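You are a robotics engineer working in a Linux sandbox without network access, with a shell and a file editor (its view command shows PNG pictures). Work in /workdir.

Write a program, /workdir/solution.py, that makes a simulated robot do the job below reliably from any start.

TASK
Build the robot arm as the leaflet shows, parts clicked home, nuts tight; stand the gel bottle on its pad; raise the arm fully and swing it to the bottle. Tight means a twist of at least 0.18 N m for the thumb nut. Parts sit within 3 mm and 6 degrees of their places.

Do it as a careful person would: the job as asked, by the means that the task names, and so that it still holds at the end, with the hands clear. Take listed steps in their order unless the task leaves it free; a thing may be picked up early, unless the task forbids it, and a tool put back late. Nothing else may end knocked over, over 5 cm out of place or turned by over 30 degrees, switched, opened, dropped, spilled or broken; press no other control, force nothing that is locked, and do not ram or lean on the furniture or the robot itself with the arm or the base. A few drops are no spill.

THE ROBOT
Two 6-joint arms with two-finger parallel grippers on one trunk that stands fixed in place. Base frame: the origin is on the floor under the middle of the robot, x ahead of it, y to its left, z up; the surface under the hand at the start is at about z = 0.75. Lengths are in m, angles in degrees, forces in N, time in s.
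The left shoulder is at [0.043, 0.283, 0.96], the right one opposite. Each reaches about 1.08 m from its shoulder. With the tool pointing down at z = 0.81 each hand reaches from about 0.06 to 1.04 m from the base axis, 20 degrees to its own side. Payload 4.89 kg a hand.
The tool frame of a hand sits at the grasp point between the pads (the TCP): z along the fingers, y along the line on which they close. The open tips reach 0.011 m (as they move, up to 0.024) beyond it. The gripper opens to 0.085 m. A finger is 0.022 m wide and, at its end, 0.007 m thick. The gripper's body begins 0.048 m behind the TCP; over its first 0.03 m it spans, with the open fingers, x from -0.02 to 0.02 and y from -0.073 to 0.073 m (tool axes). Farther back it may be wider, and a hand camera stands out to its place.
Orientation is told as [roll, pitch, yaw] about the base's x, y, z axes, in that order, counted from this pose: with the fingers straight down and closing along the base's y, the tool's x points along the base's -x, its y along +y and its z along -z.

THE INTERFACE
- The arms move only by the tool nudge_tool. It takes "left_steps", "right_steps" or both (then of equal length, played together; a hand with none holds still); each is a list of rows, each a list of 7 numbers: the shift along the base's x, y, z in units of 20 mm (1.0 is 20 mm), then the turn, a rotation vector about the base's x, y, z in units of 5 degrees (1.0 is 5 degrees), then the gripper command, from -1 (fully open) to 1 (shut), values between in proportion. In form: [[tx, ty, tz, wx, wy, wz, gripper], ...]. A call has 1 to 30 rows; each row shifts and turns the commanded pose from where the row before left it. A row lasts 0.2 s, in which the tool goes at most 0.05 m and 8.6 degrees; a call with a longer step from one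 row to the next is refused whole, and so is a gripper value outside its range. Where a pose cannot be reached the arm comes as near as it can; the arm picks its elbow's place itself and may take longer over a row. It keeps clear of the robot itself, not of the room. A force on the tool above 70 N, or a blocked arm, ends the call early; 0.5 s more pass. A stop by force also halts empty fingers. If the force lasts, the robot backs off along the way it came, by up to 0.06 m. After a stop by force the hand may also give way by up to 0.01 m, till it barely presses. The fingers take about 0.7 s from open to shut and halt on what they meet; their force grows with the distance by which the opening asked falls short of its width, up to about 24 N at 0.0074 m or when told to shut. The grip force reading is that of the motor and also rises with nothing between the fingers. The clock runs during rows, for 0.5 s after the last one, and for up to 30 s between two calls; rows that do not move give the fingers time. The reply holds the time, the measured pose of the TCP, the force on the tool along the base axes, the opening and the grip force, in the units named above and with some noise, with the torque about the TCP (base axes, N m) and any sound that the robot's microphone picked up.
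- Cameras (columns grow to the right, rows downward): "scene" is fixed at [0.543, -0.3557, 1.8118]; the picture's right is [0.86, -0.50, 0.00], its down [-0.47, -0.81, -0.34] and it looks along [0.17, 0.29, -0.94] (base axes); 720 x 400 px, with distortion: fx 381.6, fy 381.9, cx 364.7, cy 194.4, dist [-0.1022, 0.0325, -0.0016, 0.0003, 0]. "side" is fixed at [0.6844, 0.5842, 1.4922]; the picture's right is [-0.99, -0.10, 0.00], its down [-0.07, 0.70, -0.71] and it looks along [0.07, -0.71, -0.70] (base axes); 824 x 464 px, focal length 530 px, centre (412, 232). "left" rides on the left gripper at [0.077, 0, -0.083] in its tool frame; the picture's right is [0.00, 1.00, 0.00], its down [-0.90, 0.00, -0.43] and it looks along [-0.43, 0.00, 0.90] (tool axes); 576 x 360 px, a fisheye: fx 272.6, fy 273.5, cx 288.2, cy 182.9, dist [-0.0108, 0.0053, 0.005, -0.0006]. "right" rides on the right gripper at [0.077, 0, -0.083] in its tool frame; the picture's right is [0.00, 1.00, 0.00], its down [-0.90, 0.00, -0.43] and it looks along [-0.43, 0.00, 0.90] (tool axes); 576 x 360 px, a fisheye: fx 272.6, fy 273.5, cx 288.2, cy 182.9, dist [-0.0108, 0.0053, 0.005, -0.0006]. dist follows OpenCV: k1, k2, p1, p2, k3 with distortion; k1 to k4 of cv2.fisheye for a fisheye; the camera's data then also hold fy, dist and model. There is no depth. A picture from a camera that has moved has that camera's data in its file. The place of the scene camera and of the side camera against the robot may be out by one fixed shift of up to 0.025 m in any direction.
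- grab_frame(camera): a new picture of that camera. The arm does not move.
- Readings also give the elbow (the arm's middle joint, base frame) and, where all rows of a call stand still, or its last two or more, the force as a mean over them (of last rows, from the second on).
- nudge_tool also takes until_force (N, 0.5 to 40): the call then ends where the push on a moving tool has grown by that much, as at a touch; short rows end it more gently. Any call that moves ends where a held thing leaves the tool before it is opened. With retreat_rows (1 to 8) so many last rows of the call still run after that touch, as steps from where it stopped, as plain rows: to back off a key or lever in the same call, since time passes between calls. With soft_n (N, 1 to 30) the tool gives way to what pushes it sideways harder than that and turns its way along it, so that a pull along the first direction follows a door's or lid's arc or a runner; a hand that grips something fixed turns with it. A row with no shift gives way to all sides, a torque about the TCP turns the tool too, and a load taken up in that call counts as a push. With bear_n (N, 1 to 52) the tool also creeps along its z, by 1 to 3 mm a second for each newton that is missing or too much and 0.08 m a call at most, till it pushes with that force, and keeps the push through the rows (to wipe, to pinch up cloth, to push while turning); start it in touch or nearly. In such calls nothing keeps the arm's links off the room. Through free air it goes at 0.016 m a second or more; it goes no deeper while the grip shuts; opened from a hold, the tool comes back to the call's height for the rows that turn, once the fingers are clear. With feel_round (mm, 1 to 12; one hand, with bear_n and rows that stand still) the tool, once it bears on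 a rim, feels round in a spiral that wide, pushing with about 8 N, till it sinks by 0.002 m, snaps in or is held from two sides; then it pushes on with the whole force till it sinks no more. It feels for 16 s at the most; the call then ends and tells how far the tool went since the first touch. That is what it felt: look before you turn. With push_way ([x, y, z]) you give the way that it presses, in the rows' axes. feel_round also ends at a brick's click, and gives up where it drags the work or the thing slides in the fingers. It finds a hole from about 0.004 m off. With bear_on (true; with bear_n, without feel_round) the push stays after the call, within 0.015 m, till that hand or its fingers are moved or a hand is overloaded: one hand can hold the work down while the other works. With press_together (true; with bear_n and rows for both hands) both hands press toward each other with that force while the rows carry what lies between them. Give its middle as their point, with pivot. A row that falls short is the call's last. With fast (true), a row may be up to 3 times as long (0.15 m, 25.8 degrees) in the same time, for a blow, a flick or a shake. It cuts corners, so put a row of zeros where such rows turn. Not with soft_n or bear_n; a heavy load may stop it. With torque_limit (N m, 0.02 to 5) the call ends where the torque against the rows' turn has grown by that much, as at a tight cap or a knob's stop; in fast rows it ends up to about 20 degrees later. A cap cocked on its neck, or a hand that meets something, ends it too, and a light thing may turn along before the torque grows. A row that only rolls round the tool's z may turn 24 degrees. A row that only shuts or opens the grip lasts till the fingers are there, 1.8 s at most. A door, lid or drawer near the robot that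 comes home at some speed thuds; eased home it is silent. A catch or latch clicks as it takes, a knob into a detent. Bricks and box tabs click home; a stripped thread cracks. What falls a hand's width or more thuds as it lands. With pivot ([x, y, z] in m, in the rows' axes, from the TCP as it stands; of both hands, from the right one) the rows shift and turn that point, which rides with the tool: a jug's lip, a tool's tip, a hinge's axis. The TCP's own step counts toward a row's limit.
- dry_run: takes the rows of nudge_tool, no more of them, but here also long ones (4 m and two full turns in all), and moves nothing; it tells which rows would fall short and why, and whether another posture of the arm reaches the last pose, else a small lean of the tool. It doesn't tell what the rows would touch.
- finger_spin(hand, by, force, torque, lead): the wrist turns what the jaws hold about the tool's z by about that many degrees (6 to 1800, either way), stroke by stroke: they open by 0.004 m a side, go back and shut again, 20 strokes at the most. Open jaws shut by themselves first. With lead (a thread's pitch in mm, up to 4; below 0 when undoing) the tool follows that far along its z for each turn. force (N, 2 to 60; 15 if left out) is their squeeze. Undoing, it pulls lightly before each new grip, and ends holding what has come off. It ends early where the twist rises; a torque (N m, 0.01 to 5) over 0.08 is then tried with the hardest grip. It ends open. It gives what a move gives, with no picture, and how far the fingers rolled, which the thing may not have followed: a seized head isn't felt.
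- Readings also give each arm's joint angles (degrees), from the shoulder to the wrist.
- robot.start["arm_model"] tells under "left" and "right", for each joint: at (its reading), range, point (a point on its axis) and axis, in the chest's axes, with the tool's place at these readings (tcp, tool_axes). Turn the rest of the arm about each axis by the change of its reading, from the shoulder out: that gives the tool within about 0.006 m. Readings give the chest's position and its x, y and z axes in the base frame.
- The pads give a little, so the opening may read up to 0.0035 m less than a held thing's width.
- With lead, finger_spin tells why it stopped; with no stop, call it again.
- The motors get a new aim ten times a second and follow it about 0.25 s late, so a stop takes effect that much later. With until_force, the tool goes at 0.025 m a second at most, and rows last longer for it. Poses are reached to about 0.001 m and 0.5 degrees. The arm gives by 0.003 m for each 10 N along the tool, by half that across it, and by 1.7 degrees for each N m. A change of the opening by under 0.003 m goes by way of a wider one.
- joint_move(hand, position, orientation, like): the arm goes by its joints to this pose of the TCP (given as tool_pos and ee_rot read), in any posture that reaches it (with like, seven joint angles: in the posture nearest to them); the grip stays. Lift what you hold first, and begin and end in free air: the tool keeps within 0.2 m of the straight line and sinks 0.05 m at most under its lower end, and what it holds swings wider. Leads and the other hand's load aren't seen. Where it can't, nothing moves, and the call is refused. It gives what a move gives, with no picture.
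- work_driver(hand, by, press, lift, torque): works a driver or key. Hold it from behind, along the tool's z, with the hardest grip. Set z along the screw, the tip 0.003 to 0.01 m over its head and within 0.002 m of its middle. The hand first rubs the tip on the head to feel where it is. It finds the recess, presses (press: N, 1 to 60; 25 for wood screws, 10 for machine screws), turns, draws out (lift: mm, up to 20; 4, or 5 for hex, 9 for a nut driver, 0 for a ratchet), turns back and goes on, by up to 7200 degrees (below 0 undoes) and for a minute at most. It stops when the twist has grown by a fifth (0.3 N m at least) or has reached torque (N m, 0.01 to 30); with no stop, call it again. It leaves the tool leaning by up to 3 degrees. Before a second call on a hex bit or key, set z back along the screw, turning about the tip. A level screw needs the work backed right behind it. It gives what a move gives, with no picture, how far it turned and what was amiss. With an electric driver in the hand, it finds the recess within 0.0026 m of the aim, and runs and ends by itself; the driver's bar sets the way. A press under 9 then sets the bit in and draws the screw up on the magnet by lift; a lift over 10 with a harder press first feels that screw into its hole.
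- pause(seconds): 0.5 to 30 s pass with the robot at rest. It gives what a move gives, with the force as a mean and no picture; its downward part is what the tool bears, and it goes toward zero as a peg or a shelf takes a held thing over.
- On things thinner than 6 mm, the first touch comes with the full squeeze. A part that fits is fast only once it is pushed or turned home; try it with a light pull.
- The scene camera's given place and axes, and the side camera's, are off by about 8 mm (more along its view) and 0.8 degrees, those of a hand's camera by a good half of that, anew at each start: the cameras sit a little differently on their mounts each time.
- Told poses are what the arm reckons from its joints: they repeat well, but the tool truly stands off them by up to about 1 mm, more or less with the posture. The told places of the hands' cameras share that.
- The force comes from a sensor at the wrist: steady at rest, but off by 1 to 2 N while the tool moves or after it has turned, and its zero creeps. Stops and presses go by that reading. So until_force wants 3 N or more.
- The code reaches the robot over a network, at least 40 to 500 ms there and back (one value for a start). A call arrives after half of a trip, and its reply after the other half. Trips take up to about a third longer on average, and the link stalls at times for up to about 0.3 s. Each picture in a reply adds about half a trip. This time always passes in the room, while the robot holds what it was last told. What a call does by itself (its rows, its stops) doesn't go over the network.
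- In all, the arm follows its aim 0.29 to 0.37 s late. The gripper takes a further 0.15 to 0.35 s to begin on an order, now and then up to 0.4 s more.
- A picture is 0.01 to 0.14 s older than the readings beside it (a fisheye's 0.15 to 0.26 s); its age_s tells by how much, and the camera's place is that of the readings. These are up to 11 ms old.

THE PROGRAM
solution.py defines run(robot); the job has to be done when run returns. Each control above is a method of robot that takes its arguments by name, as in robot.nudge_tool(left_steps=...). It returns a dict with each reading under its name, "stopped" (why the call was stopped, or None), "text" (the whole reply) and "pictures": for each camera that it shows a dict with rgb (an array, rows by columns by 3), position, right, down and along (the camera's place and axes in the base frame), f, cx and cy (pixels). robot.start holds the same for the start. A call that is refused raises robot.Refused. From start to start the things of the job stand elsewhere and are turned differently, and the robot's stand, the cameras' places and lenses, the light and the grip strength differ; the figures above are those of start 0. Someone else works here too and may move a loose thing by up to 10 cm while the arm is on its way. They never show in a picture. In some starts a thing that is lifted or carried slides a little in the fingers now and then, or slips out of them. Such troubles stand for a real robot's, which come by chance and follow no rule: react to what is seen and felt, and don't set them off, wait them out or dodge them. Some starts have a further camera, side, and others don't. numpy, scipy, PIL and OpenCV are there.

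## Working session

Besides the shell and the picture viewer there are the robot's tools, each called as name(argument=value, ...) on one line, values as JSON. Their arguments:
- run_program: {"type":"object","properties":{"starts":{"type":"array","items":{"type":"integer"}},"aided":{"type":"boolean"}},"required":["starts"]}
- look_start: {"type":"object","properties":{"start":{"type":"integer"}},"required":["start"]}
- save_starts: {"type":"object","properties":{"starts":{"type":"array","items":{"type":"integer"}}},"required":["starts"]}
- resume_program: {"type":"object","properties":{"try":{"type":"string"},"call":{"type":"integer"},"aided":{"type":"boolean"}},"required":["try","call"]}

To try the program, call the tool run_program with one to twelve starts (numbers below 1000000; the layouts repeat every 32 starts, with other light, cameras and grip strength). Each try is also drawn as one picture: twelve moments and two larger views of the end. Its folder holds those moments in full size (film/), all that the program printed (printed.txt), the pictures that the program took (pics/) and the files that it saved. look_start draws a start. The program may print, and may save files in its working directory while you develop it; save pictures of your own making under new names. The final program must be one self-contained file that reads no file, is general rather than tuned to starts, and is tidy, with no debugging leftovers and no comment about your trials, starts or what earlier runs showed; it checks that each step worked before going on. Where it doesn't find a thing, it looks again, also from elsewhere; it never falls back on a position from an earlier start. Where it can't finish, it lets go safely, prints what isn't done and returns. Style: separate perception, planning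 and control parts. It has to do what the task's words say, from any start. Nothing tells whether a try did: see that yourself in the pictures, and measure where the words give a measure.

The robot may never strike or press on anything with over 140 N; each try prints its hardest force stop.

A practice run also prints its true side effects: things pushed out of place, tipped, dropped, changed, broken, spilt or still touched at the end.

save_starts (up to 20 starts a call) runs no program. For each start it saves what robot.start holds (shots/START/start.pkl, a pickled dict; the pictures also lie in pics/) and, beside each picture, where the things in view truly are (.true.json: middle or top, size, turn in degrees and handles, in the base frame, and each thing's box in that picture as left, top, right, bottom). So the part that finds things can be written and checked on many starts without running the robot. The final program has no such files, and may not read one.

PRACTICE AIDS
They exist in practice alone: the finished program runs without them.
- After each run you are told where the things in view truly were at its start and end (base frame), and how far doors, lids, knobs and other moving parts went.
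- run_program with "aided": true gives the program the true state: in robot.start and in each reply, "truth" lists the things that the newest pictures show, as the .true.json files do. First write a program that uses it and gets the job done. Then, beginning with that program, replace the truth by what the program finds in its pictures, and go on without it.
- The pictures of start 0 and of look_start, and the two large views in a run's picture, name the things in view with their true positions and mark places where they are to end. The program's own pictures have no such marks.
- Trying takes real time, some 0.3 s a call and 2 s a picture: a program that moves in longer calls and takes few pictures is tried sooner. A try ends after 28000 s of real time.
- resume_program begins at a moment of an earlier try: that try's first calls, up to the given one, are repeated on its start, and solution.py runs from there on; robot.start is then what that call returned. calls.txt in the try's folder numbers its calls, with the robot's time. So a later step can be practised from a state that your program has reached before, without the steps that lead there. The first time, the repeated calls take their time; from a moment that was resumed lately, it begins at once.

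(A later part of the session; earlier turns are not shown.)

```bash
cd /workdir; cat > tmp/lay.py <<'E'
import json,glob,pickle,collections,numpy as np
D=collections.defaultdict(list)
for s in range(32):
    T={}
    d=pickle.load(open(f'shots/{s}/start.pkl','rb'))
    for f in glob.glob(f'shots/{s}/pics/*.true.json'):
        for t in json.load(open(f))['things']:
            T[(t['name'],tuple(t['centre']))]=t
    print(s,len(T),list(d['pictures']),d['left_tool_pos'],d['right_tool_pos'],d['pictures']['scene']['position'],d['pictures']['scene']['rgb'].shape, d['pictures']['left']['rgb'].shape, d['pictures']['left']['f'], d['chest position'])
    for t in T.values(): D[t['name']].append((s,t))
for n,L in D.items():
    if n in('blue press top','gel bottle cap'): continue
    print(n)
    for s,t in L: print('  ',s,t['centre'],t.get('yaw'),t.get('tilt'),t.get('foot_top_z')[0], t.get('size') if t.get('size')!=L[0][1].get('size') else '', end=' |')
    print()
E
python3 tmp/lay.py
```

```text
0 16 ['scene', 'right', 'left', 'side'] [0.5864, 0.2186, 1.0646] [0.638, -0.319, 1.0052] [ 0.543  -0.3557  1.8118] (400, 720, 3) (360, 576, 3) 272.6 [-0.0001, 0.0001, 0.9599]
1 16 ['scene', 'right', 'left', 'side'] [0.5679, 0.2363, 1.0301] [0.5112, -0.2295, 1.1011] [ 0.5189 -0.303   1.7811] (400, 720, 3) (360, 576, 3) 272.6 [-0.0, -0.0002, 0.96]
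2 16 ['scene', 'right', 'left', 'side'] [0.5215, 0.2061, 1.0188] [0.6134, -0.1879, 1.0125] [0.4855 0.1557 1.7464] (400, 720, 3) (360, 576, 3) 272.6 [-0.0001, -0.0, 0.9601]
3 16 ['scene', 'right', 'left', 'side'] [0.5221, 0.2036, 1.0634] [0.5369, -0.1616, 1.0254] [ 0.5636 -0.208   1.7897] (400, 720, 3) (360, 576, 3) 272.6 [-0.0, 0.0, 0.96]
4 16 ['scene', 'right', 'left', 'side'] [0.5329, 0.1729, 1.0119] [0.546, -0.2793, 1.069] [0.6092 0.1385 1.7623] (400, 720, 3) (360, 576, 3) 272.6 [0.0, -0.0001, 0.9599]
5 16 ['scene', 'right', 'left', 'side'] [0.6332, 0.2499, 1.0304] [0.5618, -0.2107, 1.0837] [ 0.5323 -0.1937  1.8161] (400, 720, 3) (360, 576, 3) 272.6 [-0.0001, 0.0, 0.9599]
6 16 ['scene', 'right', 'left', 'side'] [0.5333, 0.1723, 1.1032] [0.5069, -0.2392, 1.0599] [ 0.5738 -0.1417  1.8504] (400, 720, 3) (360, 576, 3) 272.6 [0.0001, -0.0002, 0.96]
7 16 ['scene', 'right', 'left', 'side'] [0.6902, 0.2455, 1.0231] [0.5741, -0.3027, 1.1068] [0.5853 0.082  1.7761] (400, 720, 3) (360, 576, 3) 272.6 [-0.0, -0.0, 0.9601]
8 16 ['scene', 'right', 'left', 'side'] [0.6168, 0.2233, 1.0942] [0.6661, -0.3808, 1.014] [ 0.4638 -0.1359  1.753 ] (400, 720, 3) (360, 576, 3) 272.6 [-0.0002, 0.0001, 0.96]
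9 16 ['scene', 'right', 'left', 'side'] [0.6149, 0.2872, 1.1091] [0.5828, -0.2635, 1.1042] [ 0.5003 -0.351   1.7569] (400, 720, 3) (360, 576, 3) 272.6 [0.0, -0.0, 0.9601]
10 16 ['scene', 'right', 'left', 'side'] [0.6308, 0.2881, 1.0769] [0.6707, -0.2682, 1.0576] [ 0.717  -0.1037  1.7592] (400, 720, 3) (360, 576, 3) 272.6 [0.0002, 0.0, 0.96]
11 16 ['scene', 'right', 'left', 'side'] [0.5495, 0.1105, 1.0946] [0.6154, -0.3862, 1.0582] [ 0.492  -0.3041  1.8162] (400, 720, 3) (360, 576, 3) 272.6 [0.0002, -0.0001, 0.9599]
12 16 ['scene', 'right', 'left', 'side'] [0.6502, 0.2836, 1.0386] [0.6604, -0.1853, 1.0049] [ 0.4048 -0.1182  1.8037] (400, 720, 3) (360, 576, 3) 272.6 [0.0001, 0.0, 0.96]
13 16 ['scene', 'right', 'left', 'side'] [0.5273, 0.1891, 1.0581] [0.5401, -0.2612, 1.0341] [ 0.6011 -0.2436  1.7706] (400, 720, 3) (360, 576, 3) 272.6 [-0.0, -0.0, 0.9599]
14 16 ['scene', 'right', 'left', 'side'] [0.5202, 0.2093, 1.0913] [0.6353, -0.2314, 1.1068] [ 0.6532 -0.1529  1.7782] (400, 720, 3) (360, 576, 3) 272.6 [0.0001, 0.0, 0.9602]
15 16 ['scene', 'right', 'left', 'side'] [0.6413, 0.1905, 1.0763] [0.5699, -0.2895, 1.0432] [ 0.4419 -0.1174  1.813 ] (400, 720, 3) (360, 576, 3) 272.6 [0.0001, 0.0001, 0.9602]
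16 16 ['scene', 'right', 'left', 'side'] [0.5456, 0.1295, 1.087] [0.4997, -0.3615, 1.0342] [ 0.4017 -0.3317  1.7537] (400, 720, 3) (360, 576, 3) 272.6 [-0.0, -0.0, 0.96]
17 16 ['scene', 'right', 'left', 'side'] [0.5101, 0.2324, 1.1037] [0.5416, -0.1433, 1.1005] [ 0.6985 -0.4026  1.7569] (400, 720, 3) (360, 576, 3) 272.6 [-0.0001, -0.0001, 0.9601]
18 16 ['scene', 'right', 'left', 'side'] [0.5379, 0.1564, 1.0934] [0.5227, -0.3924, 1.0126] [0.6033 0.0228 1.7655] (400, 720, 3) (360, 576, 3) 272.6 [-0.0, 0.0001, 0.9601]
19 16 ['scene', 'right', 'left', 'side'] [0.6596, 0.3861, 1.0057] [0.5254, -0.1953, 1.006] [ 0.5099 -0.0744  1.7568] (400, 720, 3) (360, 576, 3) 272.6 [0.0001, -0.0, 0.9602]
20 16 ['scene', 'right', 'left', 'side'] [0.5387, 0.1546, 1.0966] [0.7116, -0.2752, 1.0165] [0.6423 0.1208 1.7856] (400, 720, 3) (360, 576, 3) 272.6 [-0.0001, -0.0, 0.9601]
21 16 ['scene', 'right', 'left', 'side'] [0.5747, 0.3377, 1.0348] [0.6404, -0.2832, 1.0071] [0.7025 0.1534 1.7688] (400, 720, 3) (360, 576, 3) 272.6 [0.0001, -0.0001, 0.9599]
22 16 ['scene', 'right', 'left', 'side'] [0.6421, 0.3446, 1.0209] [0.5407, -0.1487, 1.0325] [ 0.585  -0.3665  1.7648] (400, 720, 3) (360, 576, 3) 272.6 [0.0, 0.0, 0.96]
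23 16 ['scene', 'right', 'left', 'side'] [0.5752, 0.2129, 1.0588] [0.5705, -0.3216, 1.0836] [ 0.3125 -0.0853  1.7314] (400, 720, 3) (360, 576, 3) 272.6 [-0.0001, -0.0001, 0.9598]
24 16 ['scene', 'right', 'left', 'side'] [0.6157, 0.2256, 1.0522] [0.5938, -0.2633, 1.0557] [0.5069 0.1485 1.737 ] (400, 720, 3) (360, 576, 3) 272.6 [-0.0001, 0.0001, 0.9599]
25 16 ['scene', 'right', 'left', 'side'] [0.5322, 0.1763, 1.0968] [0.6156, -0.2948, 1.0957] [ 0.5455 -0.202   1.8338] (400, 720, 3) (360, 576, 3) 272.6 [-0.0001, -0.0001, 0.9598]
26 16 ['scene', 'right', 'left', 'side'] [0.5898, 0.0994, 1.0335] [0.5134, -0.3301, 1.0143] [ 0.5817 -0.3558  1.8172] (400, 720, 3) (360, 576, 3) 272.6 [-0.0001, -0.0001, 0.96]
27 16 ['scene', 'right', 'left', 'side'] [0.5045, 0.2444, 1.1088] [0.5777, -0.2211, 1.1086] [ 0.4929 -0.0766  1.7611] (400, 720, 3) (360, 576, 3) 272.6 [0.0001, -0.0, 0.96]
28 16 ['scene', 'right', 'left', 'side'] [0.6095, 0.3182, 1.0845] [0.6221, -0.2012, 1.0997] [ 0.5519 -0.1327  1.806 ] (400, 720, 3) (360, 576, 3) 272.6 [0.0002, 0.0002, 0.9601]
29 16 ['scene', 'right', 'left', 'side'] [0.5135, 0.2243, 1.0733] [0.5261, -0.1922, 1.0835] [ 0.4704 -0.039   1.8074] (400, 720, 3) (360, 576, 3) 272.6 [-0.0002, -0.0001, 0.96]
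30 16 ['scene', 'right', 'left', 'side'] [0.6049, 0.2408, 1.0593] [0.5833, -0.2993, 1.0059] [ 0.3586 -0.0974  1.7489] (400, 720, 3) (360, 576, 3) 272.6 [-0.0001, 0.0001, 0.9599]
31 16 ['scene', 'right', 'left', 'side'] [0.6531, 0.3556, 1.0303] [0.5426, -0.1429, 1.0026] [ 0.4939 -0.0377  1.725 ] (400, 720, 3) (360, 576, 3) 272.6 [0.0, -0.0, 0.9598]
arm base
   0 [0.887, -0.215, 0.796] -84.0 0 0.76  |   1 [0.797, -0.2, 0.795] -96.0 0 0.758  |   2 [0.711, -0.198, 0.796] -91.0 0 0.76  |   3 [0.82, -0.19, 0.796] -90.0 0 0.76  |   4 [0.77, -0.24, 0.796] -90.0 0 0.76  |   5 [0.72, -0.19, 0.796] -90.0 0 0.76  |   6 [0.77, -0.24, 0.796] -90.0 0 0.76  |   7 [0.772, -0.202, 0.796] -90.0 0 0.76  |   8 [0.669, -0.205, 0.796] -89.0 0 0.76  |   9 [0.82, -0.19, 0.796] -90.0 0 0.76  |   10 [0.897, -0.171, 0.796] 89.0 0 0.76  |   11 [0.72, -0.29, 0.796] -90.0 0 0.76  |   12 [0.77, -0.14, 0.796] -90.0 0 0.76  |   13 [0.797, -0.298, 0.796] 83.0 0 0.76  |   14 [0.87, -0.19, 0.796] -90.0 0 0.76  |   15 [0.72, -0.24, 0.796] -90.0 0 0.76  |   16 [0.675, -0.266, 0.796] -91.0 0 0.76  |   17 [0.82, -0.14, 0.796] -90.0 0 0.76  |   18 [0.82, -0.24, 0.796] -90.0 0 0.76  |   19 [0.67, -0.14, 0.796] -90.0 0 0.76  |   20 [0.82, -0.24, 0.796] -90.0 0 0.76  |   21 [0.87, -0.14, 0.796] -90.0 0 0.76  |   22 [0.77, -0.19, 0.796] -90.0 0 0.76  |   23 [0.72, -0.19, 0.796] -90.0 0 0.76  |   24 [0.72, -0.19, 0.796] -90.0 0 0.76  |   25 [0.796, -0.274, 0.796] 92.0 0 0.76  |   26 [0.818, -0.295, 0.796] -88.0 0 0.76  |   27 [0.769, -0.093, 0.796] -90.0 0 0.76  |   28 [0.82, -0.09, 0.796] -90.0 0 0.76  |   29 [0.67, -0.19, 0.796] -90.0 0 0.76  |   30 [0.77, -0.24, 0.796] -90.0 0 0.76  |   31 [0.87, -0.14, 0.796] -90.0 0 0.76  |
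teal forearm
   0 [0.727, -0.52, 0.76] -19.0 0 0.75  |   1 [0.581, -0.314, 0.77] -91.0 0 0.76  |   2 [0.537, -0.256, 0.774] -59.0 3 0.759  |   3 [0.606, -0.237, 0.76] 89.0 0 0.75  |   4 [0.628, -0.41, 0.772] -105.0 8 0.75  |   5 [0.545, -0.287, 0.774] -114.0 17 0.76  |   6 [0.617, -0.308, 0.777] -90.0 0 0.767  |   7 [0.618, -0.269, 0.777] -90.0 0 0.767  |   8 [0.512, -0.297, 0.777] 78.0 0 0.767  |   9 [0.826, -0.464, 0.76] 114.0 0 0.75  |   10 [0.716, -0.275, 0.777] 91.0 0 0.767  |   11 [0.636, -0.552, 0.76] 61.0 0 0.75  |   12 [0.595, -0.31, 0.77] 117.0 0 0.76  |   13 [0.6, -0.408, 0.776] 69.0 5 0.76  |   14 [0.717, -0.258, 0.777] -90.0 0 0.767  |   15 [0.568, -0.379, 0.776] 97.0 9 0.754  |   16 [0.517, -0.308, 0.777] -90.0 0 0.767  |   17 [0.736, -0.359, 0.76] 169.0 0 0.75  |   18 [0.689, -0.563, 0.76] -179.0 0 0.75  |   19 [0.488, -0.156, 0.774] -80.0 21 0.76  |   20 [0.624, -0.382, 0.77] -86.0 0 0.76  |   21 [0.717, -0.208, 0.777] -90.0 0 0.767  |   22 [0.621, -0.231, 0.775] 82.0 4 0.76  |   23 [0.567, -0.258, 0.777] -90.0 0 0.767  |   24 [0.528, -0.356, 0.77] 96.0 0 0.76  |   25 [0.617, -0.308, 0.777] -90.0 0 0.767  |   26 [0.689, -0.627, 0.76] -80.0 0 0.75  |   27 [0.584, -0.145, 0.774] -89.0 16 0.76  |   28 [0.659, -0.383, 0.76] -116.0 0 0.75  |   29 [0.517, -0.258, 0.777] -90.0 0 0.767  |   30 [0.617, -0.308, 0.777] -90.0 0 0.767  |   31 [0.705, -0.16, 0.777] -89.0 5 0.76  |
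hand gel bottle
   0 [0.811, -0.445, 0.794] -7.0 0 0.75  |   1 [0.783, -0.476, 0.794] 81.0 0 0.75  |   2 [0.563, -0.427, 0.794] -145.0 0 0.75  |   3 [0.798, -0.465, 0.794] -115.0 0 0.75  |   4 [0.752, -0.536, 0.794] 62.0 0 0.75  |   5 [0.585, -0.528, 0.794] -46.0 0 0.75  |   6 [0.689, -0.559, 0.794] -171.0 0 0.75  |   7 [0.719, -0.572, 0.794] -56.0 0 0.75  |   8 [0.605, -0.461, 0.794] -37.0 0 0.75  |   9 [0.685, -0.518, 0.794] -108.0 0 0.75  |   10 [0.771, -0.385, 0.794] -166.0 0 0.75  |   11 [0.741, -0.543, 0.794] -116.0 0 0.75  |   12 [0.727, -0.392, 0.794] 62.0 0 0.75  |   13 [0.71, -0.533, 0.794] 125.0 0 0.75  |   14 [0.709, -0.439, 0.794] -144.0 0 0.75  |   15 [0.592, -0.554, 0.794] 91.0 0 0.75  |   16 [0.645, -0.496, 0.794] 98.0 0 0.75  |   17 [0.71, -0.449, 0.794] 120.0 0 0.75  |   18 [0.758, -0.474, 0.794] -124.0 0 0.75  |   19 [0.552, -0.388, 0.794] 68.0 0 0.75  |   20 [0.821, -0.508, 0.794] -135.0 0 0.75  |   21 [0.701, -0.364, 0.794] 75.0 0 0.75  |   22 [0.645, -0.531, 0.794] 17.0 0 0.75  |   23 [0.626, -0.418, 0.794] 44.0 0 0.75  |   24 [0.66, -0.421, 0.794] -57.0 0 0.75  |   25 [0.582, -0.482, 0.794] 6.0 0 0.75  |   26 [0.833, -0.56, 0.794] -144.0 0 0.75  |   27 [0.765, -0.329, 0.794] -112.0 0 0.75  |   28 [0.787, -0.367, 0.794] -49.0 0 0.75  |   29 [0.674, -0.448, 0.794] -83.0 0 0.75  |   30 [0.727, -0.596, 0.794] -82.0 0 0.75  |   31 [0.746, -0.386, 0.794] -74.0 0 0.75  |
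blue cell
   0 [0.717, 0.135, 0.769] -90.0 0 0.76  |   0 [0.853, 0.018, 0.769] 82.0 0 0.76  |   1 [0.749, 0.277, 0.759] 118.0 27 0.747  |   1 [0.6, 0.273, 0.759] 156.0 0 0.75  |   2 [0.689, 0.08, 0.769] 175.0 9 0.759  |   2 [0.561, 0.039, 0.769] -91.0 0 0.76  |   3 [0.667, 0.135, 0.769] -90.0 0 0.76  |   3 [0.781, 0.224, 0.759] 112.0 0 0.75  |   4 [0.701, 0.171, 0.764] 78.0 13 0.749  |   4 [0.698, 0.027, 0.769] -54.0 9 0.759  |   5 [0.61, 0.215, 0.764] -104.0 47 0.746  |   5 [0.587, -0.015, 0.769] -116.0 9 0.759  |   6 [0.692, 0.16, 0.765] 67.0 169 0.749  |   6 [0.651, 0.169, 0.759] 180.0 0 0.75  |   7 [0.627, -0.105, 0.769] -39.0 0 0.76  |   7 [0.756, 0.145, 0.769] -61.0 0 0.76  |   8 [0.48, 0.107, 0.769] -94.0 9 0.759  |   8 [0.489, -0.163, 0.769] -98.0 9 0.759  |   9 [0.704, 0.14, 0.769] -179.0 9 0.759  |   9 [0.708, 0.058, 0.769] 64.0 9 0.759  |   10 [0.75, 0.186, 0.769] 92.0 9 0.759  |   10 [0.717, 0.095, 0.769] -90.0 0 0.76  |   11 [0.544, 0.063, 0.769] 75.0 0 0.76  |   11 [0.698, 0.071, 0.769] -24.0 0 0.76  |   12 [0.742, 0.293, 0.759] 80.0 0 0.75  |   12 [0.647, -0.028, 0.769] 98.0 0 0.76  |   13 [0.672, 0.134, 0.759] -103.0 0 0.75  |   13 [0.58, -0.141, 0.769] -35.0 9 0.759  |   14 [0.652, 0.098, 0.759] 95.0 0 0.75  |   14 [0.774, 0.186, 0.769] 96.0 9 0.759  |   15 [0.63, 0.018, 0.769] -108.0 9 0.759  |   15 [0.582, 0.186, 0.759] -93.0 0 0.75  |   16 [0.544, 0.044, 0.769] 28.0 0 0.76  |   16 [0.659, 0.194, 0.759] 122.0 0 0.75  |   17 [0.803, 0.216, 0.769] 174.0 0 0.76  |   17 [0.722, 0.28, 0.759] 93.0 0 0.75  |   18 [0.667, 0.085, 0.769] -90.0 0 0.76  |   18 [0.702, 0.199, 0.759] -129.0 0 0.75  |   19 [0.517, 0.185, 0.769] -90.0 0 0.76  |   19 [0.536, -0.026, 0.769] -124.0 9 0.759  |   20 [0.631, 0.084, 0.769] -62.0 9 0.759  |   20 [0.642, 0.002, 0.769] -84.0 9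 0.759  |   21 [0.723, 0.236, 0.769] -7.0 9 0.759  |   21 [0.676, 0.178, 0.769] -2.0 9 0.759  |   22 [0.617, 0.135, 0.769] -90.0 0 0.76  |   22 [0.617, 0.045, 0.769] -90.0 0 0.76  |   23 [0.719, 0.081, 0.769] 75.0 9 0.759  |   23 [0.612, -0.023, 0.769] -119.0 83 0.759  |   24 [0.6, 0.108, 0.769] 103.0 9 0.759  |   24 [0.707, 0.142, 0.769] 10.0 9 0.759  |   25 [0.724, 0.18, 0.759] 71.0 0 0.75  |   25 [0.617, -0.005, 0.769] -90.0 0 0.76  |   26 [0.623, -0.168, 0.769] -3.0 9 0.759  |   26 [0.8, 0.138, 0.759] -88.0 0 0.75  |   27 [0.659, 0.231, 0.769] -107.0 0 0.76  |   27 [0.578, 0.307, 0.759] 43.0 9 0.749  |   28 [0.625, 0.18, 0.769] -77.0 9 0.759  |   28 [0.759, 0.22, 0.769] -91.0 9 0.759  |   29 [0.615, 0.229, 0.759] -79.0 0 0.75  |   29 [0.517, 0.113, 0.769] -90.0 9 0.759  |   30 [0.72, 0.192, 0.759] 95.0 0 0.75  |   30 [0.577, -0.017, 0.769] 17.0 9 0.759  |   31 [0.749, 0.271, 0.759] 45.0 9 0.749  |   31 [0.692, -0.023, 0.769] -47.0 0 0.76  |
battery cover
   0 [0.921, 0.077, 0.773] -99.0 0 0.76  |   1 [0.868, 0.15, 0.773] -36.0 0 0.76  |   2 [0.782, 0.086, 0.773] -91.0 0 0.76  |   3 [0.926, 0.124, 0.773] -11.0 7 0.75  |   4 [0.889, 0.033, 0.769] -86.0 27 0.75  |   5 [0.787, 0.095, 0.773] -90.0 0 0.76  |   6 [0.837, 0.045, 0.773] -90.0 0 0.76  |   7 [0.874, 0.141, 0.773] 1.0 0 0.76  |   8 [0.733, 0.08, 0.773] -89.0 0 0.76  |   9 [0.926, 0.072, 0.773] 51.0 9 0.75  |   10 [0.982, 0.12, 0.772] 37.0 7 0.75  |   11 [0.821, 0.007, 0.773] 130.0 0 0.76  |   12 [0.837, 0.145, 0.773] -90.0 0 0.76  |   13 [0.848, 0.011, 0.773] 0.0 0 0.76  |   14 [0.985, 0.035, 0.772] 22.0 6 0.75  |   15 [0.762, 0.001, 0.773] 8.0 0 0.76  |   16 [0.766, -0.005, 0.773] 4.0 0 0.76  |   17 [0.934, 0.077, 0.772] 172.0 6 0.75  |   18 [0.887, 0.045, 0.773] -90.0 0 0.76  |   19 [0.761, 0.121, 0.773] 73.0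 0 0.76  |   20 [0.903, 0.035, 0.773] 80.0 0 0.76  |   21 [0.967, 0.127, 0.773] 92.0 0 0.76  |   22 [0.856, 0.073, 0.773] -77.0 0 0.76  |   23 [0.787, 0.095, 0.773] -90.0 0 0.76  |   24 [0.787, 0.095, 0.773] -90.0 0 0.76  |   25 [0.767, 0.022, 0.773] 20.0 0 0.76  |   26 [0.875, -0.008, 0.773] -88.0 0 0.76  |   27 [0.906, 0.175, 0.766] 93.0 90 0.75  |   28 [0.959, 0.185, 0.766] -94.0 90 0.75  |   29 [0.777, 0.148, 0.773] 14.0 7 0.75  |   30 [0.866, 0.001, 0.773] -28.0 0 0.76  |   31 [0.982, 0.165, 0.772] 107.0 13 0.75  |
orange shoulder motor
   0 [0.707, 0.237, 0.787] 21.0 0 0.75  |   1 [0.693, 0.042, 0.797] 174.0 0 0.76  |   2 [0.686, 0.165, 0.797] 64.0 0 0.76  |   3 [0.785, 0.124, 0.797] -178.0 0 0.76  |   4 [0.582, 0.192, 0.763] 25.0 90 0.75  |   5 [0.703, 0.082, 0.797] -175.0 0 0.76  |   6 [0.648, -0.007, 0.797] -174.0 0 0.76  |   7 [0.672, 0.148, 0.797] -17.0 0 0.76  |   8 [0.649, 0.222, 0.768] -105.0 90 0.75  |   9 [0.834, 0.087, 0.797] 88.0 0 0.76  |   10 [0.794, 0.224, 0.797] -177.0 0 0.76  |   11 [0.577, 0.137, 0.787] 36.0 0 0.75  |   12 [0.594, 0.276, 0.787] -22.0 0 0.75  |   13 [0.777, -0.073, 0.797] 71.0 0 0.76  |   14 [0.866, 0.172, 0.797] 144.0 0 0.76  |   15 [0.535, 0.173, 0.787] 160.0 0 0.75  |   16 [0.547, 0.162, 0.787] 35.0 0 0.75  |   17 [0.647, -0.058, 0.797] 142.0 0 0.76  |   18 [0.635, -0.025, 0.797] -166.0 0 0.76  |   19 [0.685, 0.288, 0.768] 63.0 90 0.75  |   20 [0.713, 0.128, 0.797] -126.0 0 0.76  |   21 [0.793, 0.084, 0.797] -80.0 0 0.76  |   22 [0.777, 0.189, 0.797] -171.0 0 0.76  |   23 [0.615, 0.234, 0.787] 40.0 0 0.75  |   24 [0.523, 0.122, 0.797] 53.0 0 0.76  |   25 [0.57, 0.163, 0.787] 97.0 0 0.75  |   26 [0.634, -0.209, 0.797] 97.0 0 0.76  |   27 [0.79, 0.248, 0.797] 82.0 0 0.76  |   28 [0.831, 0.195, 0.797] -114.0 0 0.76  |   29 [0.571,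 0.243, 0.763] -18.0 90 0.75  |   30 [0.772, 0.192, 0.787] -172.0 0 0.75  |   31 [0.859, 0.089, 0.797] 147.0 0 0.76  |
brass counterweight
   0 [0.659, -0.052, 0.759] -178.0 0 0.75  |   1 [0.679, 0.26, 0.763] -61.0 24 0.75  |   2 [0.522, -0.046, 0.769] 61.0 0 0.76  |   3 [0.733, 0.139, 0.769] -125.0 0 0.76  |   4 [0.574, -0.014, 0.769] 30.0 0 0.76  |   5 [0.62, 0.097, 0.769] -103.0 0 0.76  |   6 [0.759, -0.034, 0.769] 76.0 0 0.76  |   7 [0.665, 0.005, 0.769] 56.0 0 0.76  |   8 [0.658, 0.101, 0.769] 56.0 0 0.76  |   9 [0.827, 0.223, 0.759] -68.0 0 0.75  |   10 [0.835, 0.269, 0.759] -20.0 0 0.75  |   11 [0.523, -0.302, 0.769] 23.0 0 0.76  |   12 [0.671, 0.282, 0.759] 8.0 0 0.75  |   13 [0.714, -0.057, 0.769] 132.0 0 0.76  |   14 [0.675, 0.164, 0.769] 159.0 0 0.76  |   15 [0.538, -0.086, 0.769] -153.0 0 0.76  |   16 [0.612, 0.061, 0.769] -100.0 0 0.76  |   17 [0.817, 0.135, 0.769] -90.0 0 0.76  |   18 [0.73, 0.091, 0.769] 175.0 0 0.76  |   19 [0.623, 0.208, 0.769] 14.0 0 0.76  |   20 [0.683, -0.072, 0.769] -125.0 0 0.76  |   21 [0.741, 0.064, 0.769] 141.0 0 0.76  |   22 [0.692, 0.166, 0.769] 63.0 0 0.76  |   23 [0.69, 0.201, 0.765] 150.0 21 0.75  |   24 [0.674, 0.046, 0.769] -116.0 0 0.76  |   25 [0.625, -0.169, 0.769] 170.0 0 0.76  |   26 [0.699, 0.054, 0.769] 165.0 0 0.76  |   27 [0.707, 0.351, 0.759] -129.0 0 0.75  |   28 [0.742, 0.326, 0.759] -103.0 0 0.75  |   29 [0.495, -0.102, 0.769] 74.0 0 0.76  |   30 [0.775, 0.097, 0.769] -178.0 0 0.76  |   31 [0.867, 0.135, 0.769] -90.0 0 0.76  |
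thumb nut
   0 [0.657, 0.174, 0.757] 29.0 0 0.75  |   0 [0.847, 0.235, 0.757] -116.0 0 0.75  |   1 [0.77, 0.12, 0.767] 0.0 0 0.76  |   1 [0.576, 0.208, 0.767] 20.0 0 0.76  |   2 [0.637, 0.148, 0.767] -91.0 0 0.76  |   2 [0.508, 0.051, 0.761] -146.0 48 0.744  |   3 [0.637, 0.21, 0.757] 69.0 0 0.75  |   3 [0.611, 0.161, 0.759] 148.0 22 0.746  |   4 [0.771, 0.176, 0.757] -93.0 0 0.75  |   4 [0.588, -0.136, 0.767] 104.0 0 0.76  |   5 [0.673, 0.198, 0.761] -149.0 52 0.743  |   5 [0.733, 0.211, 0.757] -18.0 0 0.75  |   6 [0.695, 0.069, 0.767] 31.0 0 0.76  |   6 [0.573, 0.166, 0.757] 104.0 0 0.75  |   7 [0.612, 0.238, 0.757] -153.0 0 0.75  |   7 [0.695, 0.065, 0.767] 176.0 0 0.76  |   8 [0.502, -0.104, 0.767] 86.0 0 0.76  |   8 [0.679, 0.023, 0.767] 43.0 0 0.76  |   9 [0.707, 0.236, 0.757] -94.0 0 0.75  |   9 [0.791, 0.104, 0.767] 119.0 0 0.76  |   10 [0.755, 0.275, 0.757] 162.0 0 0.75  |   10 [0.863, 0.216, 0.767] 171.0 0 0.76  |   11 [0.612, 0.078, 0.767] 158.0 0 0.76  |   11 [0.695, 0.134, 0.757] -169.0 0 0.75  |   12 [0.556, -0.023, 0.757] 98.0 0 0.75  |   12 [0.581, 0.18, 0.767] 64.0 0 0.76  |   13 [0.574, 0.101, 0.759] 40.0 24 0.746  |   13 [0.591, -0.084, 0.767] -143.0 0 0.76  |   14 [0.775, 0.121, 0.767] 99.0 0 0.76  |   14 [0.805, 0.253, 0.757] 158.0 0 0.75  |   15 [0.588, -0.075, 0.767] 149.0 0 0.76  |   15 [0.702, 0.063, 0.767] 5.0 0 0.76  |   16 [0.477, 0.095, 0.767] -165.0 0 0.76  |   16 [0.492, -0.034, 0.767] 36.0 0 0.76  |   17 [0.75, 0.158, 0.767] 6.0 0 0.76  |   17 [0.638, 0.261, 0.757] -49.0 0 0.75  |   18 [0.626, 0.072, 0.767] -48.0 0 0.76  |   18 [0.651, -0.076, 0.767] -82.0 0 0.76  |   19 [0.476, 0.123, 0.767] 122.0 0 0.76  |   19 [0.649, 0.06, 0.767] -47.0 0 0.76  |   20 [0.769, 0.084, 0.767] 13.0 0 0.76  |   20 [0.624, 0.162, 0.757] -44.0 0 0.75  |   21 [0.664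, 0.139, 0.761] 157.0 50 0.745  |   21 [0.864, 0.274, 0.757] -59.0 0 0.75  |   22 [0.623, 0.214, 0.757] 74.0 0 0.75  |   22 [0.562, 0.182, 0.759] 109.0 24 0.746  |   23 [0.736, 0.007, 0.767] -97.0 0 0.76  |   23 [0.505, -0.001, 0.757] 108.0 0 0.75  |   24 [0.588, 0.031, 0.767] -178.0 0 0.76  |   24 [0.706, 0.092, 0.767] 82.0 0 0.76  |   25 [0.731, -0.049, 0.767] 19.0 0 0.76  |   25 [0.787, 0.188, 0.757] -161.0 0 0.75  |   26 [0.792, -0.074, 0.767] 59.0 0 0.76  |   26 [0.646, -0.119, 0.767] 1.0 0 0.76  |   27 [0.791, 0.166, 0.767] -101.0 0 0.76  |   27 [0.575, 0.165, 0.767] -103.0 0 0.76  |   28 [0.654, 0.309, 0.757] -100.0 0 0.75  |   28 [0.805, 0.333, 0.757] 61.0 0 0.75  |   29 [0.67, 0.23, 0.757] 56.0 0 0.75  |   29 [0.511, 0.212, 0.757] -147.0 0 0.75  |   30 [0.648, -0.034, 0.767] 24.0 0 0.76  |   30 [0.645, -0.12, 0.767] -129.0 0 0.76  |   31 [0.652, 0.165, 0.757] -136.0 0 0.75  |   31 [0.849, 0.277, 0.757] -119.0 0 0.75  |
cream wrist motor
   0 [0.792, 0.17, 0.779] -173.0 0 0.76  |   1 [0.751, 0.025, 0.779] 26.0 0 0.76  |   2 [0.54, 0.198, 0.774] 128.0 23 0.75  |   3 [0.628, 0.078, 0.779] 19.0 0 0.76  |   4 [0.622, -0.229, 0.779] -25.0 0 0.76  |   5 [0.524, 0.059, 0.779] -126.0 0 0.76  |   6 [0.598, -0.161, 0.779] 98.0 0 0.76  |   7 [0.739, 0.071, 0.779] 120.0 0 0.76  |   8 [0.509, -0.048, 0.779] 14.0 0 0.76  |   9 [0.776, 0.024, 0.779] -108.0 0 0.76  |   10 [0.673, 0.091, 0.779] 23.0 0 0.76  |   11 [0.573, -0.057, 0.779] 7.0 0 0.76  |   12 [0.668, 0.207, 0.779] -19.0 0 0.76  |   13 [0.714, 0.045, 0.779] -39.0 0 0.76  |   14 [0.859, 0.021, 0.779] 56.0 0 0.76  |   15 [0.5, -0.19, 0.773] 17.0 21 0.75  |   16 [0.653, 0.115, 0.779] 49.0 0 0.76  |   17 [0.668, 0.143, 0.779] 162.0 0 0.76  |   18 [0.759, 0.194, 0.769] 71.0 0 0.75  |   19 [0.526, 0.262, 0.769] -29.0 0 0.75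  |   20 [0.661, -0.183, 0.779] 175.0 0 0.76  |   21 [0.807, 0.238, 0.779] 126.0 0 0.76  |   22 [0.786, 0.096, 0.779] 41.0 0 0.76  |   23 [0.55, 0.225, 0.769] 174.0 0 0.75  |   24 [0.741, 0.009, 0.779] -105.0 0 0.76  |   25 [0.573, -0.037, 0.779] 100.0 0 0.76  |   26 [0.652, 0.107, 0.769] 171.0 0 0.75  |   27 [0.728, 0.175, 0.779] 5.0 0 0.76  |   28 [0.696, 0.041, 0.779] -178.0 0 0.76  |   29 [0.555, 0.155, 0.779] -54.0 0 0.76  |   30 [0.695, -0.036, 0.779] -31.0 0 0.76  |   31 [0.657, 0.107, 0.774] -143.0 23 0.75  |
orange gripper block
   0 [0.782, 0.093, 0.77] 164.0 0 0.76  |   1 [0.71, 0.103, 0.77] -123.0 0 0.76  |   2 [0.705, 0.023, 0.77] 100.0 0 0.76  |   3 [0.791, 0.063, 0.77] 126.0 0 0.76  |   4 [0.568, 0.078, 0.77] -39.0 20 0.75  |   5 [0.526, 0.221, 0.76] 65.0 0 0.75  |   6 [0.747, 0.038, 0.77] 4.0 0 0.76  |   7 [0.773, 0.246, 0.76] -114.0 0 0.75  |   8 [0.588, 0.019, 0.77] -89.0 0 0.76  |   9 [0.605, -0.055, 0.765] -174.0 24 0.75  |   10 [0.824, 0.089, 0.77] -114.0 0 0.76  |   11 [0.605, -0.012, 0.77] 85.0 0 0.76  |   12 [0.725, 0.137, 0.77] 162.0 0 0.76  |   13 [0.731, 0.127, 0.76] -137.0 0 0.75  |   14 [0.78, 0.061, 0.77] -150.0 0 0.76  |   15 [0.715, 0.139, 0.77] 166.0 0 0.76  |   16 [0.628, -0.007, 0.77] 107.0 0 0.76  |   17 [0.688, 0.089, 0.77] 73.0 0 0.76  |   18 [0.83, 0.124, 0.77] -151.0 0 0.76  |   19 [0.573, 0.068, 0.77] 88.0 0 0.76  |   20 [0.74, 0.197, 0.76] 142.0 0 0.75  |   21 [0.797, 0.146, 0.77] -122.0 0 0.76  |   22 [0.692, 0.035, 0.77] -90.0 0 0.76  |   23 [0.659, 0.072, 0.77] 7.0 0 0.76  |   24 [0.649, 0.221, 0.766] -144.0 22 0.75  |   25 [0.621, -0.102, 0.77] -101.0 0 0.76  |   26 [0.732, -0.073, 0.77] -88.0 0 0.76  |   27 [0.691, 0.132, 0.77] -90.0 0 0.76  |   28 [0.78, 0.132, 0.77] 124.0 0 0.76  |   29 [0.584, 0.011, 0.77] 100.0 0 0.76  |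   30 [0.649, 0.161, 0.76] 101.0 0 0.75  |   31 [0.792, 0.085, 0.77] -90.0 0 0.76  |
jaw
   0 [0.723, -0.156, 0.766] 74.0 0 0.76  |   0 [0.655, -0.154, 0.756] -83.0 0 0.75  |   1 [0.625, -0.014, 0.766] -123.0 0 0.76  |   1 [0.58, 0.144, 0.766] -67.0 0 0.76  |   2 [0.677, 0.246, 0.756] 169.0 0 0.75  |   2 [0.617, 0.076, 0.766] -88.0 0 0.76  |   3 [0.669, 0.024, 0.766] 95.0 0 0.76  |   3 [0.605, 0.004, 0.756] 101.0 0 0.75  |   4 [0.583, -0.074, 0.766] -13.0 0 0.76  |   4 [0.8, 0.08, 0.766] 164.0 0 0.76  |   5 [0.501, -0.014, 0.756] -79.0 90 0.749  |   5 [0.51, -0.155, 0.763] -112.0 20 0.75  |   6 [0.594, -0.073, 0.766] 2.0 0 0.76  |   6 [0.553, -0.165, 0.756] 88.0 0 0.75  |   7 [0.551, -0.121, 0.756] -99.0 0 0.75  |   7 [0.576, 0.011, 0.766] 103.0 0 0.76  |   8 [0.45, -0.023, 0.756] 107.0 90 0.749  |   8 [0.679, 0.188, 0.764] -105.0 12 0.75  |   9 [0.651, 0.246, 0.756] 115.0 0 0.75  |   9 [0.625, -0.305, 0.766] -5.0 0 0.76  |   10 [0.678, -0.061, 0.766] 55.0 0 0.76  |   10 [0.716, -0.124, 0.766] 5.0 0 0.76  |   11 [0.555, -0.204, 0.766] 91.0 0 0.76  |   11 [0.558, -0.12, 0.766] 60.0 0 0.76  |   12 [0.601, -0.095, 0.766] 163.0 0 0.76  |   12 [0.754, 0.223, 0.766] 23.0 0 0.76  |   13 [0.654, 0.019, 0.766] 91.0 0 0.76  |   13 [0.642, -0.166, 0.766] -90.0 0 0.76  |   14 [0.687, -0.042, 0.766] 0.0 0 0.76  |   14 [0.718, -0.135, 0.766] 171.0 0 0.76  |   15 [0.513, 0.004, 0.764] -66.0 21 0.75  |   15 [0.51, 0.105, 0.756] -92.0 0 0.75  |   16 [0.497, -0.116, 0.766] -90.0 0 0.76  |   16 [0.542, -0.116, 0.766] -90.0 0 0.76  |   17 [0.6, 0.142, 0.756] -87.0 90 0.749  |   17 [0.692, -0.016, 0.766] -90.0 0 0.76  |   18 [0.668, -0.19, 0.766] -1.0 0 0.76  |   18 [0.636, -0.137, 0.766] -139.0 0 0.76  |   19 [0.525, 0.029, 0.766] -176.0 0 0.76  |   19 [0.59, 0.323, 0.756] -151.0 0 0.75  |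   20 [0.607, -0.041, 0.756] -93.0 0 0.75  |   20 [0.725, 0.014, 0.766] 115.0 0 0.76  |   21 [0.701, -0.058, 0.766] 81.0 0 0.76  |   21 [0.66, -0.179, 0.756] 95.0 0 0.75  |   22 [0.696, 0.279, 0.756] -65.0 0 0.75  |   22 [0.622, -0.091, 0.766] -176.0 0 0.76  |   23 [0.502, -0.239, 0.756] -92.0 0 0.75  |   23 [0.535, 0.118, 0.766] 94.0 0 0.76  |   24 [0.58, -0.092, 0.766] -50.0 0 0.76  |   24 [0.502, 0.037, 0.756] 95.0 90 0.749  |   25 [0.561, -0.277, 0.756] 83.0 90 0.749  |   25 [0.562, 0.063, 0.763] 65.0 19 0.75  |   26 [0.618, -0.003, 0.766] 105.0 0 0.76  |   26 [0.685, -0.176, 0.766] -88.0 0 0.76  |   27 [0.581, 0.0, 0.766] -55.0 0 0.76  |   27 [0.641, 0.031, 0.766] -90.0 0 0.76  |   28 [0.72, 0.144, 0.766] -89.0 0 0.76  |   28 [0.701, 0.302, 0.764] -84.0 12 0.75  |   29 [0.497, -0.026, 0.766] -106.0 0 0.76  |   29 [0.587, 0.084, 0.766] 56.0 0 0.76  |   30 [0.549, -0.089, 0.756] 79.0 90 0.749  |   30 [0.555, 0.092, 0.756] 81.0 0 0.75  |   31 [0.829, 0.162, 0.766] -85.0 0 0.76  |   31 [0.752, 0.162, 0.766] -92.0 0 0.76  |
rechargeable battery
   1 [0.837, 0.279, 0.778] 95.0 0 0.753  |   1 [0.837, 0.315, 0.778] 58.0 0 0.753  |   4 [0.837, 0.179, 0.778] 95.0 0 0.753  |   5 [0.787, 0.265, 0.778] 58.0 0 0.753  |   5 [0.787, 0.229, 0.778] 95.0 0 0.753  |   7 [0.837, 0.229, 0.778] 95.0 0 0.753  |   7 [0.837, 0.265, 0.778] 58.0 0 0.753  |   19 [0.737, 0.351, 0.778] 21.0 0 0.753  |   22 [0.837, 0.301, 0.778] 21.0 0 0.753  |   22 [0.837, 0.265, 0.778] 58.0 0 0.753  |   26 [0.887, 0.129, 0.778] 95.0 0 0.753  |
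upper armTraceback (most recent call last):
  File "/workdir/tmp/lay.py", line 14, in <module>
    for s,t in L: print('  ',s,t['centre'],t.get('yaw'),t.get('tilt'),t.get('foot_top_z')[0], t.get('size') if t.get('size')!=L[0][1].get('size') else '', end=' |')
                                                                      ~~~~~~~~~~~~~~~~~~~^^^
TypeError: 'NoneType' object is not subscriptable
```

View /workdir/runs/002_start3/pics/000_side.png

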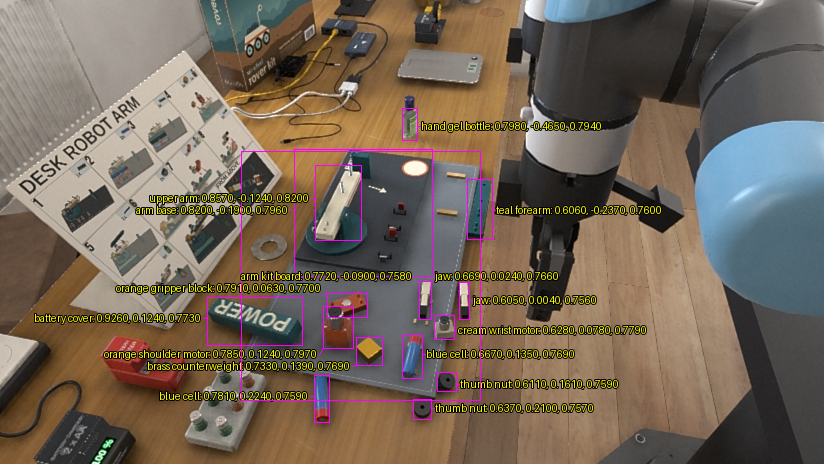

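```bash
cd /workdir; cat > tmp/lay2.py <<'E'
import json,glob,pickle,collections,numpy as np
seen={}
for s in range(32):
    for f in glob.glob(f'shots/{s}/pics/*.true.json'):
        for t in json.load(open(f))['things']:
            seen.setdefault(t['name'],{})[s]=t
for n in seen:
    if n not in('arm base','teal forearm','hand gel bottle','blue cell','battery cover','orange shoulder motor','brass counterweight','thumb nut','cream wrist motor','orange gripper block','jaw','blue press top','gel bottle cap','rechargeable battery'):
        print(n,list(seen[n]))
        for s in list(seen[n])[:3]: print('   ',s,seen[n][s])
E
python3 tmp/lay2.py; ls runs runs/*
```

```text
upper arm [2, 3, 4, 6, 12, 13, 15, 17, 20, 25, 29, 30]
    2 {'name': 'upper arm', 'centre': [0.749, -0.132, 0.82], 'handles': [[0.748, -0.179, 0.82]], 'moves': 'turns', 'axis': [-1.0, 0.01, 0.0], 'pivot': [0.749, -0.099, 0.82], 'now': -0.0, 'shut_open': [0.0, 25.0], 'box': [57, 254, 142, 294]}
    3 {'name': 'upper arm', 'centre': [0.857, -0.124, 0.82], 'handles': [[0.857, -0.17, 0.82]], 'moves': 'turns', 'axis': [-1.0, 0.0, 0.0], 'pivot': [0.857, -0.09, 0.82], 'now': -0.0, 'shut_open': [0.0, 25.0], 'box': [91, 281, 120, 307]}
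    4 {'name': 'upper arm', 'centre': [0.807, -0.174, 0.82], 'handles': [[0.807, -0.22, 0.82]], 'moves': 'turns', 'axis': [-1.0, 0.0, 0.0], 'pivot': [0.807, -0.14, 0.82], 'now': -0.0, 'shut_open': [0.0, 25.0], 'box': [64, 275, 144, 316]}
arm kit board [2, 3, 6, 13, 17, 20, 26, 29, 30]
    2 {'name': 'arm kit board', 'centre': [0.664, -0.098, 0.758], 'size': [0.56, 0.3, 0.017], 'yaw': -91.0, 'tilt': 0, 'foot_top_z': [0.75, 0.767], 'box': [3, 115, 272, 288]}
    3 {'name': 'arm kit board', 'centre': [0.772, -0.09, 0.758], 'size': [0.56, 0.3, 0.017], 'yaw': -90.0, 'tilt': 0, 'foot_top_z': [0.75, 0.767], 'box': [32, 176, 282, 307]}
    6 {'name': 'arm kit board', 'centre': [0.722, -0.14, 0.758], 'size': [0.56, 0.3, 0.017], 'yaw': -90.0, 'tilt': 0, 'foot_top_z': [0.75, 0.767], 'box': [38, 134, 273, 272]}
runs:
002_start3

runs/002_start3:
pics
```

Create /workdir/solution.py:
```python
import os, sys, time, pickle
import numpy as np
from scipy.spatial.transform import Rotation as Rot

R0 = np.diag([-1.0, 1.0, -1.0])


def rot(rpy):
    return Rot.from_euler('xyz', rpy, degrees=True).as_matrix() @ R0


class H:
    def __init__(s, robot, side):
        s.r, s.side = robot, side
        s.p = np.array(robot.start[side + '_tool_pos'])
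        s.R = rot(robot.start[side + '_ee_rot'])
        s.g = -1

    def go(s, p, R, **kw):
        p = np.array(p, float)
        rv = Rot.from_matrix(R @ s.R.T).as_rotvec(degrees=True)
        d = p - s.p
        n = int(max(1, np.ceil(np.linalg.norm(d) / 0.04), np.ceil(np.linalg.norm(rv) / 8)))
        rows = [list(d / n / 0.02) + list(rv / n / 5) + [s.g]] * n
        t = time.time()
        o = s.r.nudge_tool(**{s.side + '_steps': rows}, **kw)
        print('go', p, '->', o[s.side + '_tool_pos'], o[s.side + '_ee_rot'], o['stopped'], list(o['pictures']), time.time() - t)
        s.p, s.R = p, R
        return o


def run(robot):
    print(os.getcwd(), os.listdir('.'), os.path.exists('/workdir/shots'), sys.version, os.cpu_count())
    print([a for a in dir(robot) if not a.startswith('_')])
    print(robot.start.get('truth'))
    L = H(robot, 'left')
    Rr = H(robot, 'right')
    o = Rr.go([0.5, -0.45, 1.1], rot([0, 0, 0]))
    print(o['text'])
    print({k: v for k, v in o.items() if k not in ('pictures', 'text')})
    for p, r in [([0.70, -0.13, 1.05], [0, -25, 0]), ([0.78, -0.13, 0.97], [0, -25, 0]), ([0.82, -0.05, 0.93], [0, -25, 0]), ([0.82, -0.2, 0.93], [0, -25, 0])]:
        L.go(p, rot(r))
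        t = time.time()
        o = robot.grab_frame(camera='left')
        print(time.time() - t, list(o))
    L.go([0.6, 0.0, 1.1], rot([0, 0, 0]))
```

```text
New file created successfully at /workdir/solution.py
```

run_program(starts=[19], aided=true)

```text
start 19: the program ran to its end; ended at 18 s after 10 calls; force stops 0; side effects: none; picture: runs/004_start19/film.png
truly, at the start (base frame, m): arm base middle [0.67, -0.14, 0.796], turned -90.0 degrees; teal forearm middle [0.488, -0.156, 0.774], turned -80.0 degrees; hand gel bottle middle [0.552, -0.388, 0.794], turned 68.0 degrees; blue cell middle [0.517, 0.185, 0.769], turned -90.0 degrees; blue cell middle [0.536, -0.026, 0.769], turned -124.0 degrees; battery cover middle [0.761, 0.121, 0.773], turned 73.0 degrees; orange shoulder motor middle [0.685, 0.288, 0.768], turned 63.0 degrees; brass counterweight middle [0.623, 0.208, 0.769], turned 14.0 degrees; thumb nut middle [0.476, 0.123, 0.767], turned 122.0 degrees; thumb nut middle [0.649, 0.06, 0.767], turned -47.0 degrees; cream wrist motor middle [0.526, 0.262, 0.769], turned -29.0 degrees; orange gripper block middle [0.573, 0.068, 0.77], turned 88.0 degrees; jaw middle [0.525, 0.029, 0.766], turned -176.0 degrees; jaw middle [0.59, 0.323, 0.756], turned -151.0 degrees; rechargeable battery middle [0.737, 0.351, 0.778], turned 21.0 degrees; blue press top middle [0.552, -0.388, 0.85], turned to 0.0 degrees (shut 0.0, open 20.0)
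truly, at the end (base frame, m): arm base middle [0.67, -0.14, 0.796], turned -90.0 degrees; teal forearm middle [0.488, -0.156, 0.774], turned -80.0 degrees; hand gel bottle middle [0.552, -0.388, 0.794], turned 68.0 degrees; blue cell middle [0.517, 0.185, 0.769], turned -90.0 degrees; blue cell middle [0.536, -0.026, 0.769], turned -124.0 degrees; battery cover middle [0.761, 0.121, 0.773], turned 73.0 degrees; orange shoulder motor middle [0.685, 0.288, 0.768], turned 63.0 degrees; brass counterweight middle [0.623, 0.208, 0.769], turned 14.0 degrees; thumb nut middle [0.476, 0.123, 0.767], turned 122.0 degrees; thumb nut middle [0.649, 0.06, 0.767], turned -47.0 degrees; cream wrist motor middle [0.526, 0.262, 0.769], turned -29.0 degrees; orange gripper block middle [0.573, 0.068, 0.77], turned 88.0 degrees; jaw middle [0.525, 0.029, 0.766], turned -176.0 degrees; jaw middle [0.59, 0.323, 0.756], turned -151.0 degrees; blue press top middle [0.552, -0.388, 0.85], turned to 0.0 degrees (shut 0.0, open 20.0); gel bottle cap middle [0.552, -0.388, 0.836], turned 68.0 degrees
truly, parts that move: blue press top turns from 0 (shut) to 20 (open) degrees: 0 at the start, 0 to 0 on the way, 0 at the end; upper arm turns from 0 (shut) to 25 (open) degrees: -0 at the start, -0 to -0 on the way, -0 at the end; arm turntable turns from 0 (shut) to 24 (open) degrees: 0 at the start, 0 to 0 on the way, 0 at the end
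, {'name': 'blue cell', 'centre': [0.536, -0.026, 0.769], 'size': [0.065, 0.018, 0.018], 'yaw': -124.0, 'tilt': 9, 'foot_top_z': [0.759, 0.779]}, {'name': 'battery cover', 'centre': [0.761, 0.121, 0.773], 'size': [0.155, 0.032, 0.027], 'yaw': 73.0, 'tilt': 0, 'foot_top_z': [0.76, 0.787]}, {'name': 'orange shoulder motor', 'centre': [0.685, 0.288, 0.768], 'size': [0.036, 0.026, 0.075], 'yaw': 63.0, 'tilt': 90, 'foot_top_z': [0.75, 0.786]}, {'name': 'brass counterweight', 'centre': [0.623, 0.208, 0.769], 'size': [0.026, 0.03, 0.018], 'yaw': 14.0, 'tilt': 0, 'foot_top_z': [0.76, 0.778]}, {'name': 'thumb nut', 'centre': [0.476, 0.123, 0.767], 'size': [0.025, 0.025, 0.014], 'yaw': 122.0, 'tilt': 0, 'foot_top_z': [0.76, 0.774]}, {'name': 'thumb nut', 'centre': [0.649, 0.06, 0.767], 'size': [0.025, 0.025, 0.014], 'yaw': -47.0, 'tilt': 0, 'foot_top_z': [0.76, 0.774]}, {'name': 'cream wrist motor', 'centre': [0.526, 0.262, 0.769], 'size': [0.028, 0.022, 0.038], 'yaw': -29.0, 'tilt': 0, 'foot_top_z': [0.75, 0.788]}, {'name': 'orange gripper block', 'centre': [0.573, 0.068, 0.77], 'size': [0.028, 0.058, 0.021], 'yaw': 88.0, 'tilt': 0, 'foot_top_z': [0.76, 0.781]}, {'name': 'jaw', 'centre': [0.525, 0.029, 0.766], 'size': [0.07, 0.013, 0.013], 'yaw': -176.0, 'tilt': 0, 'foot_top_z': [0.76, 0.773]}, {'name': 'jaw', 'centre': [0.59, 0.323, 0.756], 'size': [0.07, 0.013, 0.013], 'yaw': -151.0, 'tilt': 0, 'foot_top_z': [0.75, 0.763]}, {'name': 'rechargeable battery', 'centre': [0.737, 0.351, 0.778], 'size': [0.014, 0.014, 0.05], 'yaw': 21.0, 'tilt': 0, 'foot_top_z': [0.753, 0.803]}, {'name': 'rechargeable battery', 'centre': [0.737, 0.315, 0.778], 'size': [0.014, 0.014, 0.05], 'yaw': 58.0, 'tilt': 0, 'foot_top_z': [0.753, 0.803]}]}
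go [ 0.7  -0.13  1.05] -> [0.6995, -0.1303, 1.0503] [0.0, -24.7, 0.0] None [] 1.7595851421356201
2.3700149059295654 ['stopped', 'text', 'taken', 'truth', 'pictures']
go [ 0.78 -0.13  0.97] -> [0.7801, -0.1294, 0.9696] [-0.1, -24.7, 0.0] None [] 1.1452693939208984
1.0806646347045898 ['stopped', 'text', 'taken', 'truth', 'pictures']
go [ 0.82 -0.05  0.93] -> [0.8195, -0.0497, 0.9303] [-0.2, -24.7, 0.0] None [] 1.0346591472625732
1.1400706768035889 ['stopped', 'text', 'taken', 'truth', 'pictures']
go [ 0.82 -0.2   0.93] -> [0.8206, -0.1991, 0.9306] [-0.2, -24.7, 0.0] None [] 1.581286907196045
1.0603511333465576 ['stopped', 'text', 'taken', 'truth', 'pictures']
go [0.6 0.  1.1] -> [0.6001, 0.0016, 1.1003] [-0.1, 0.1, -0.1] None [] 1.4350697994232178
```

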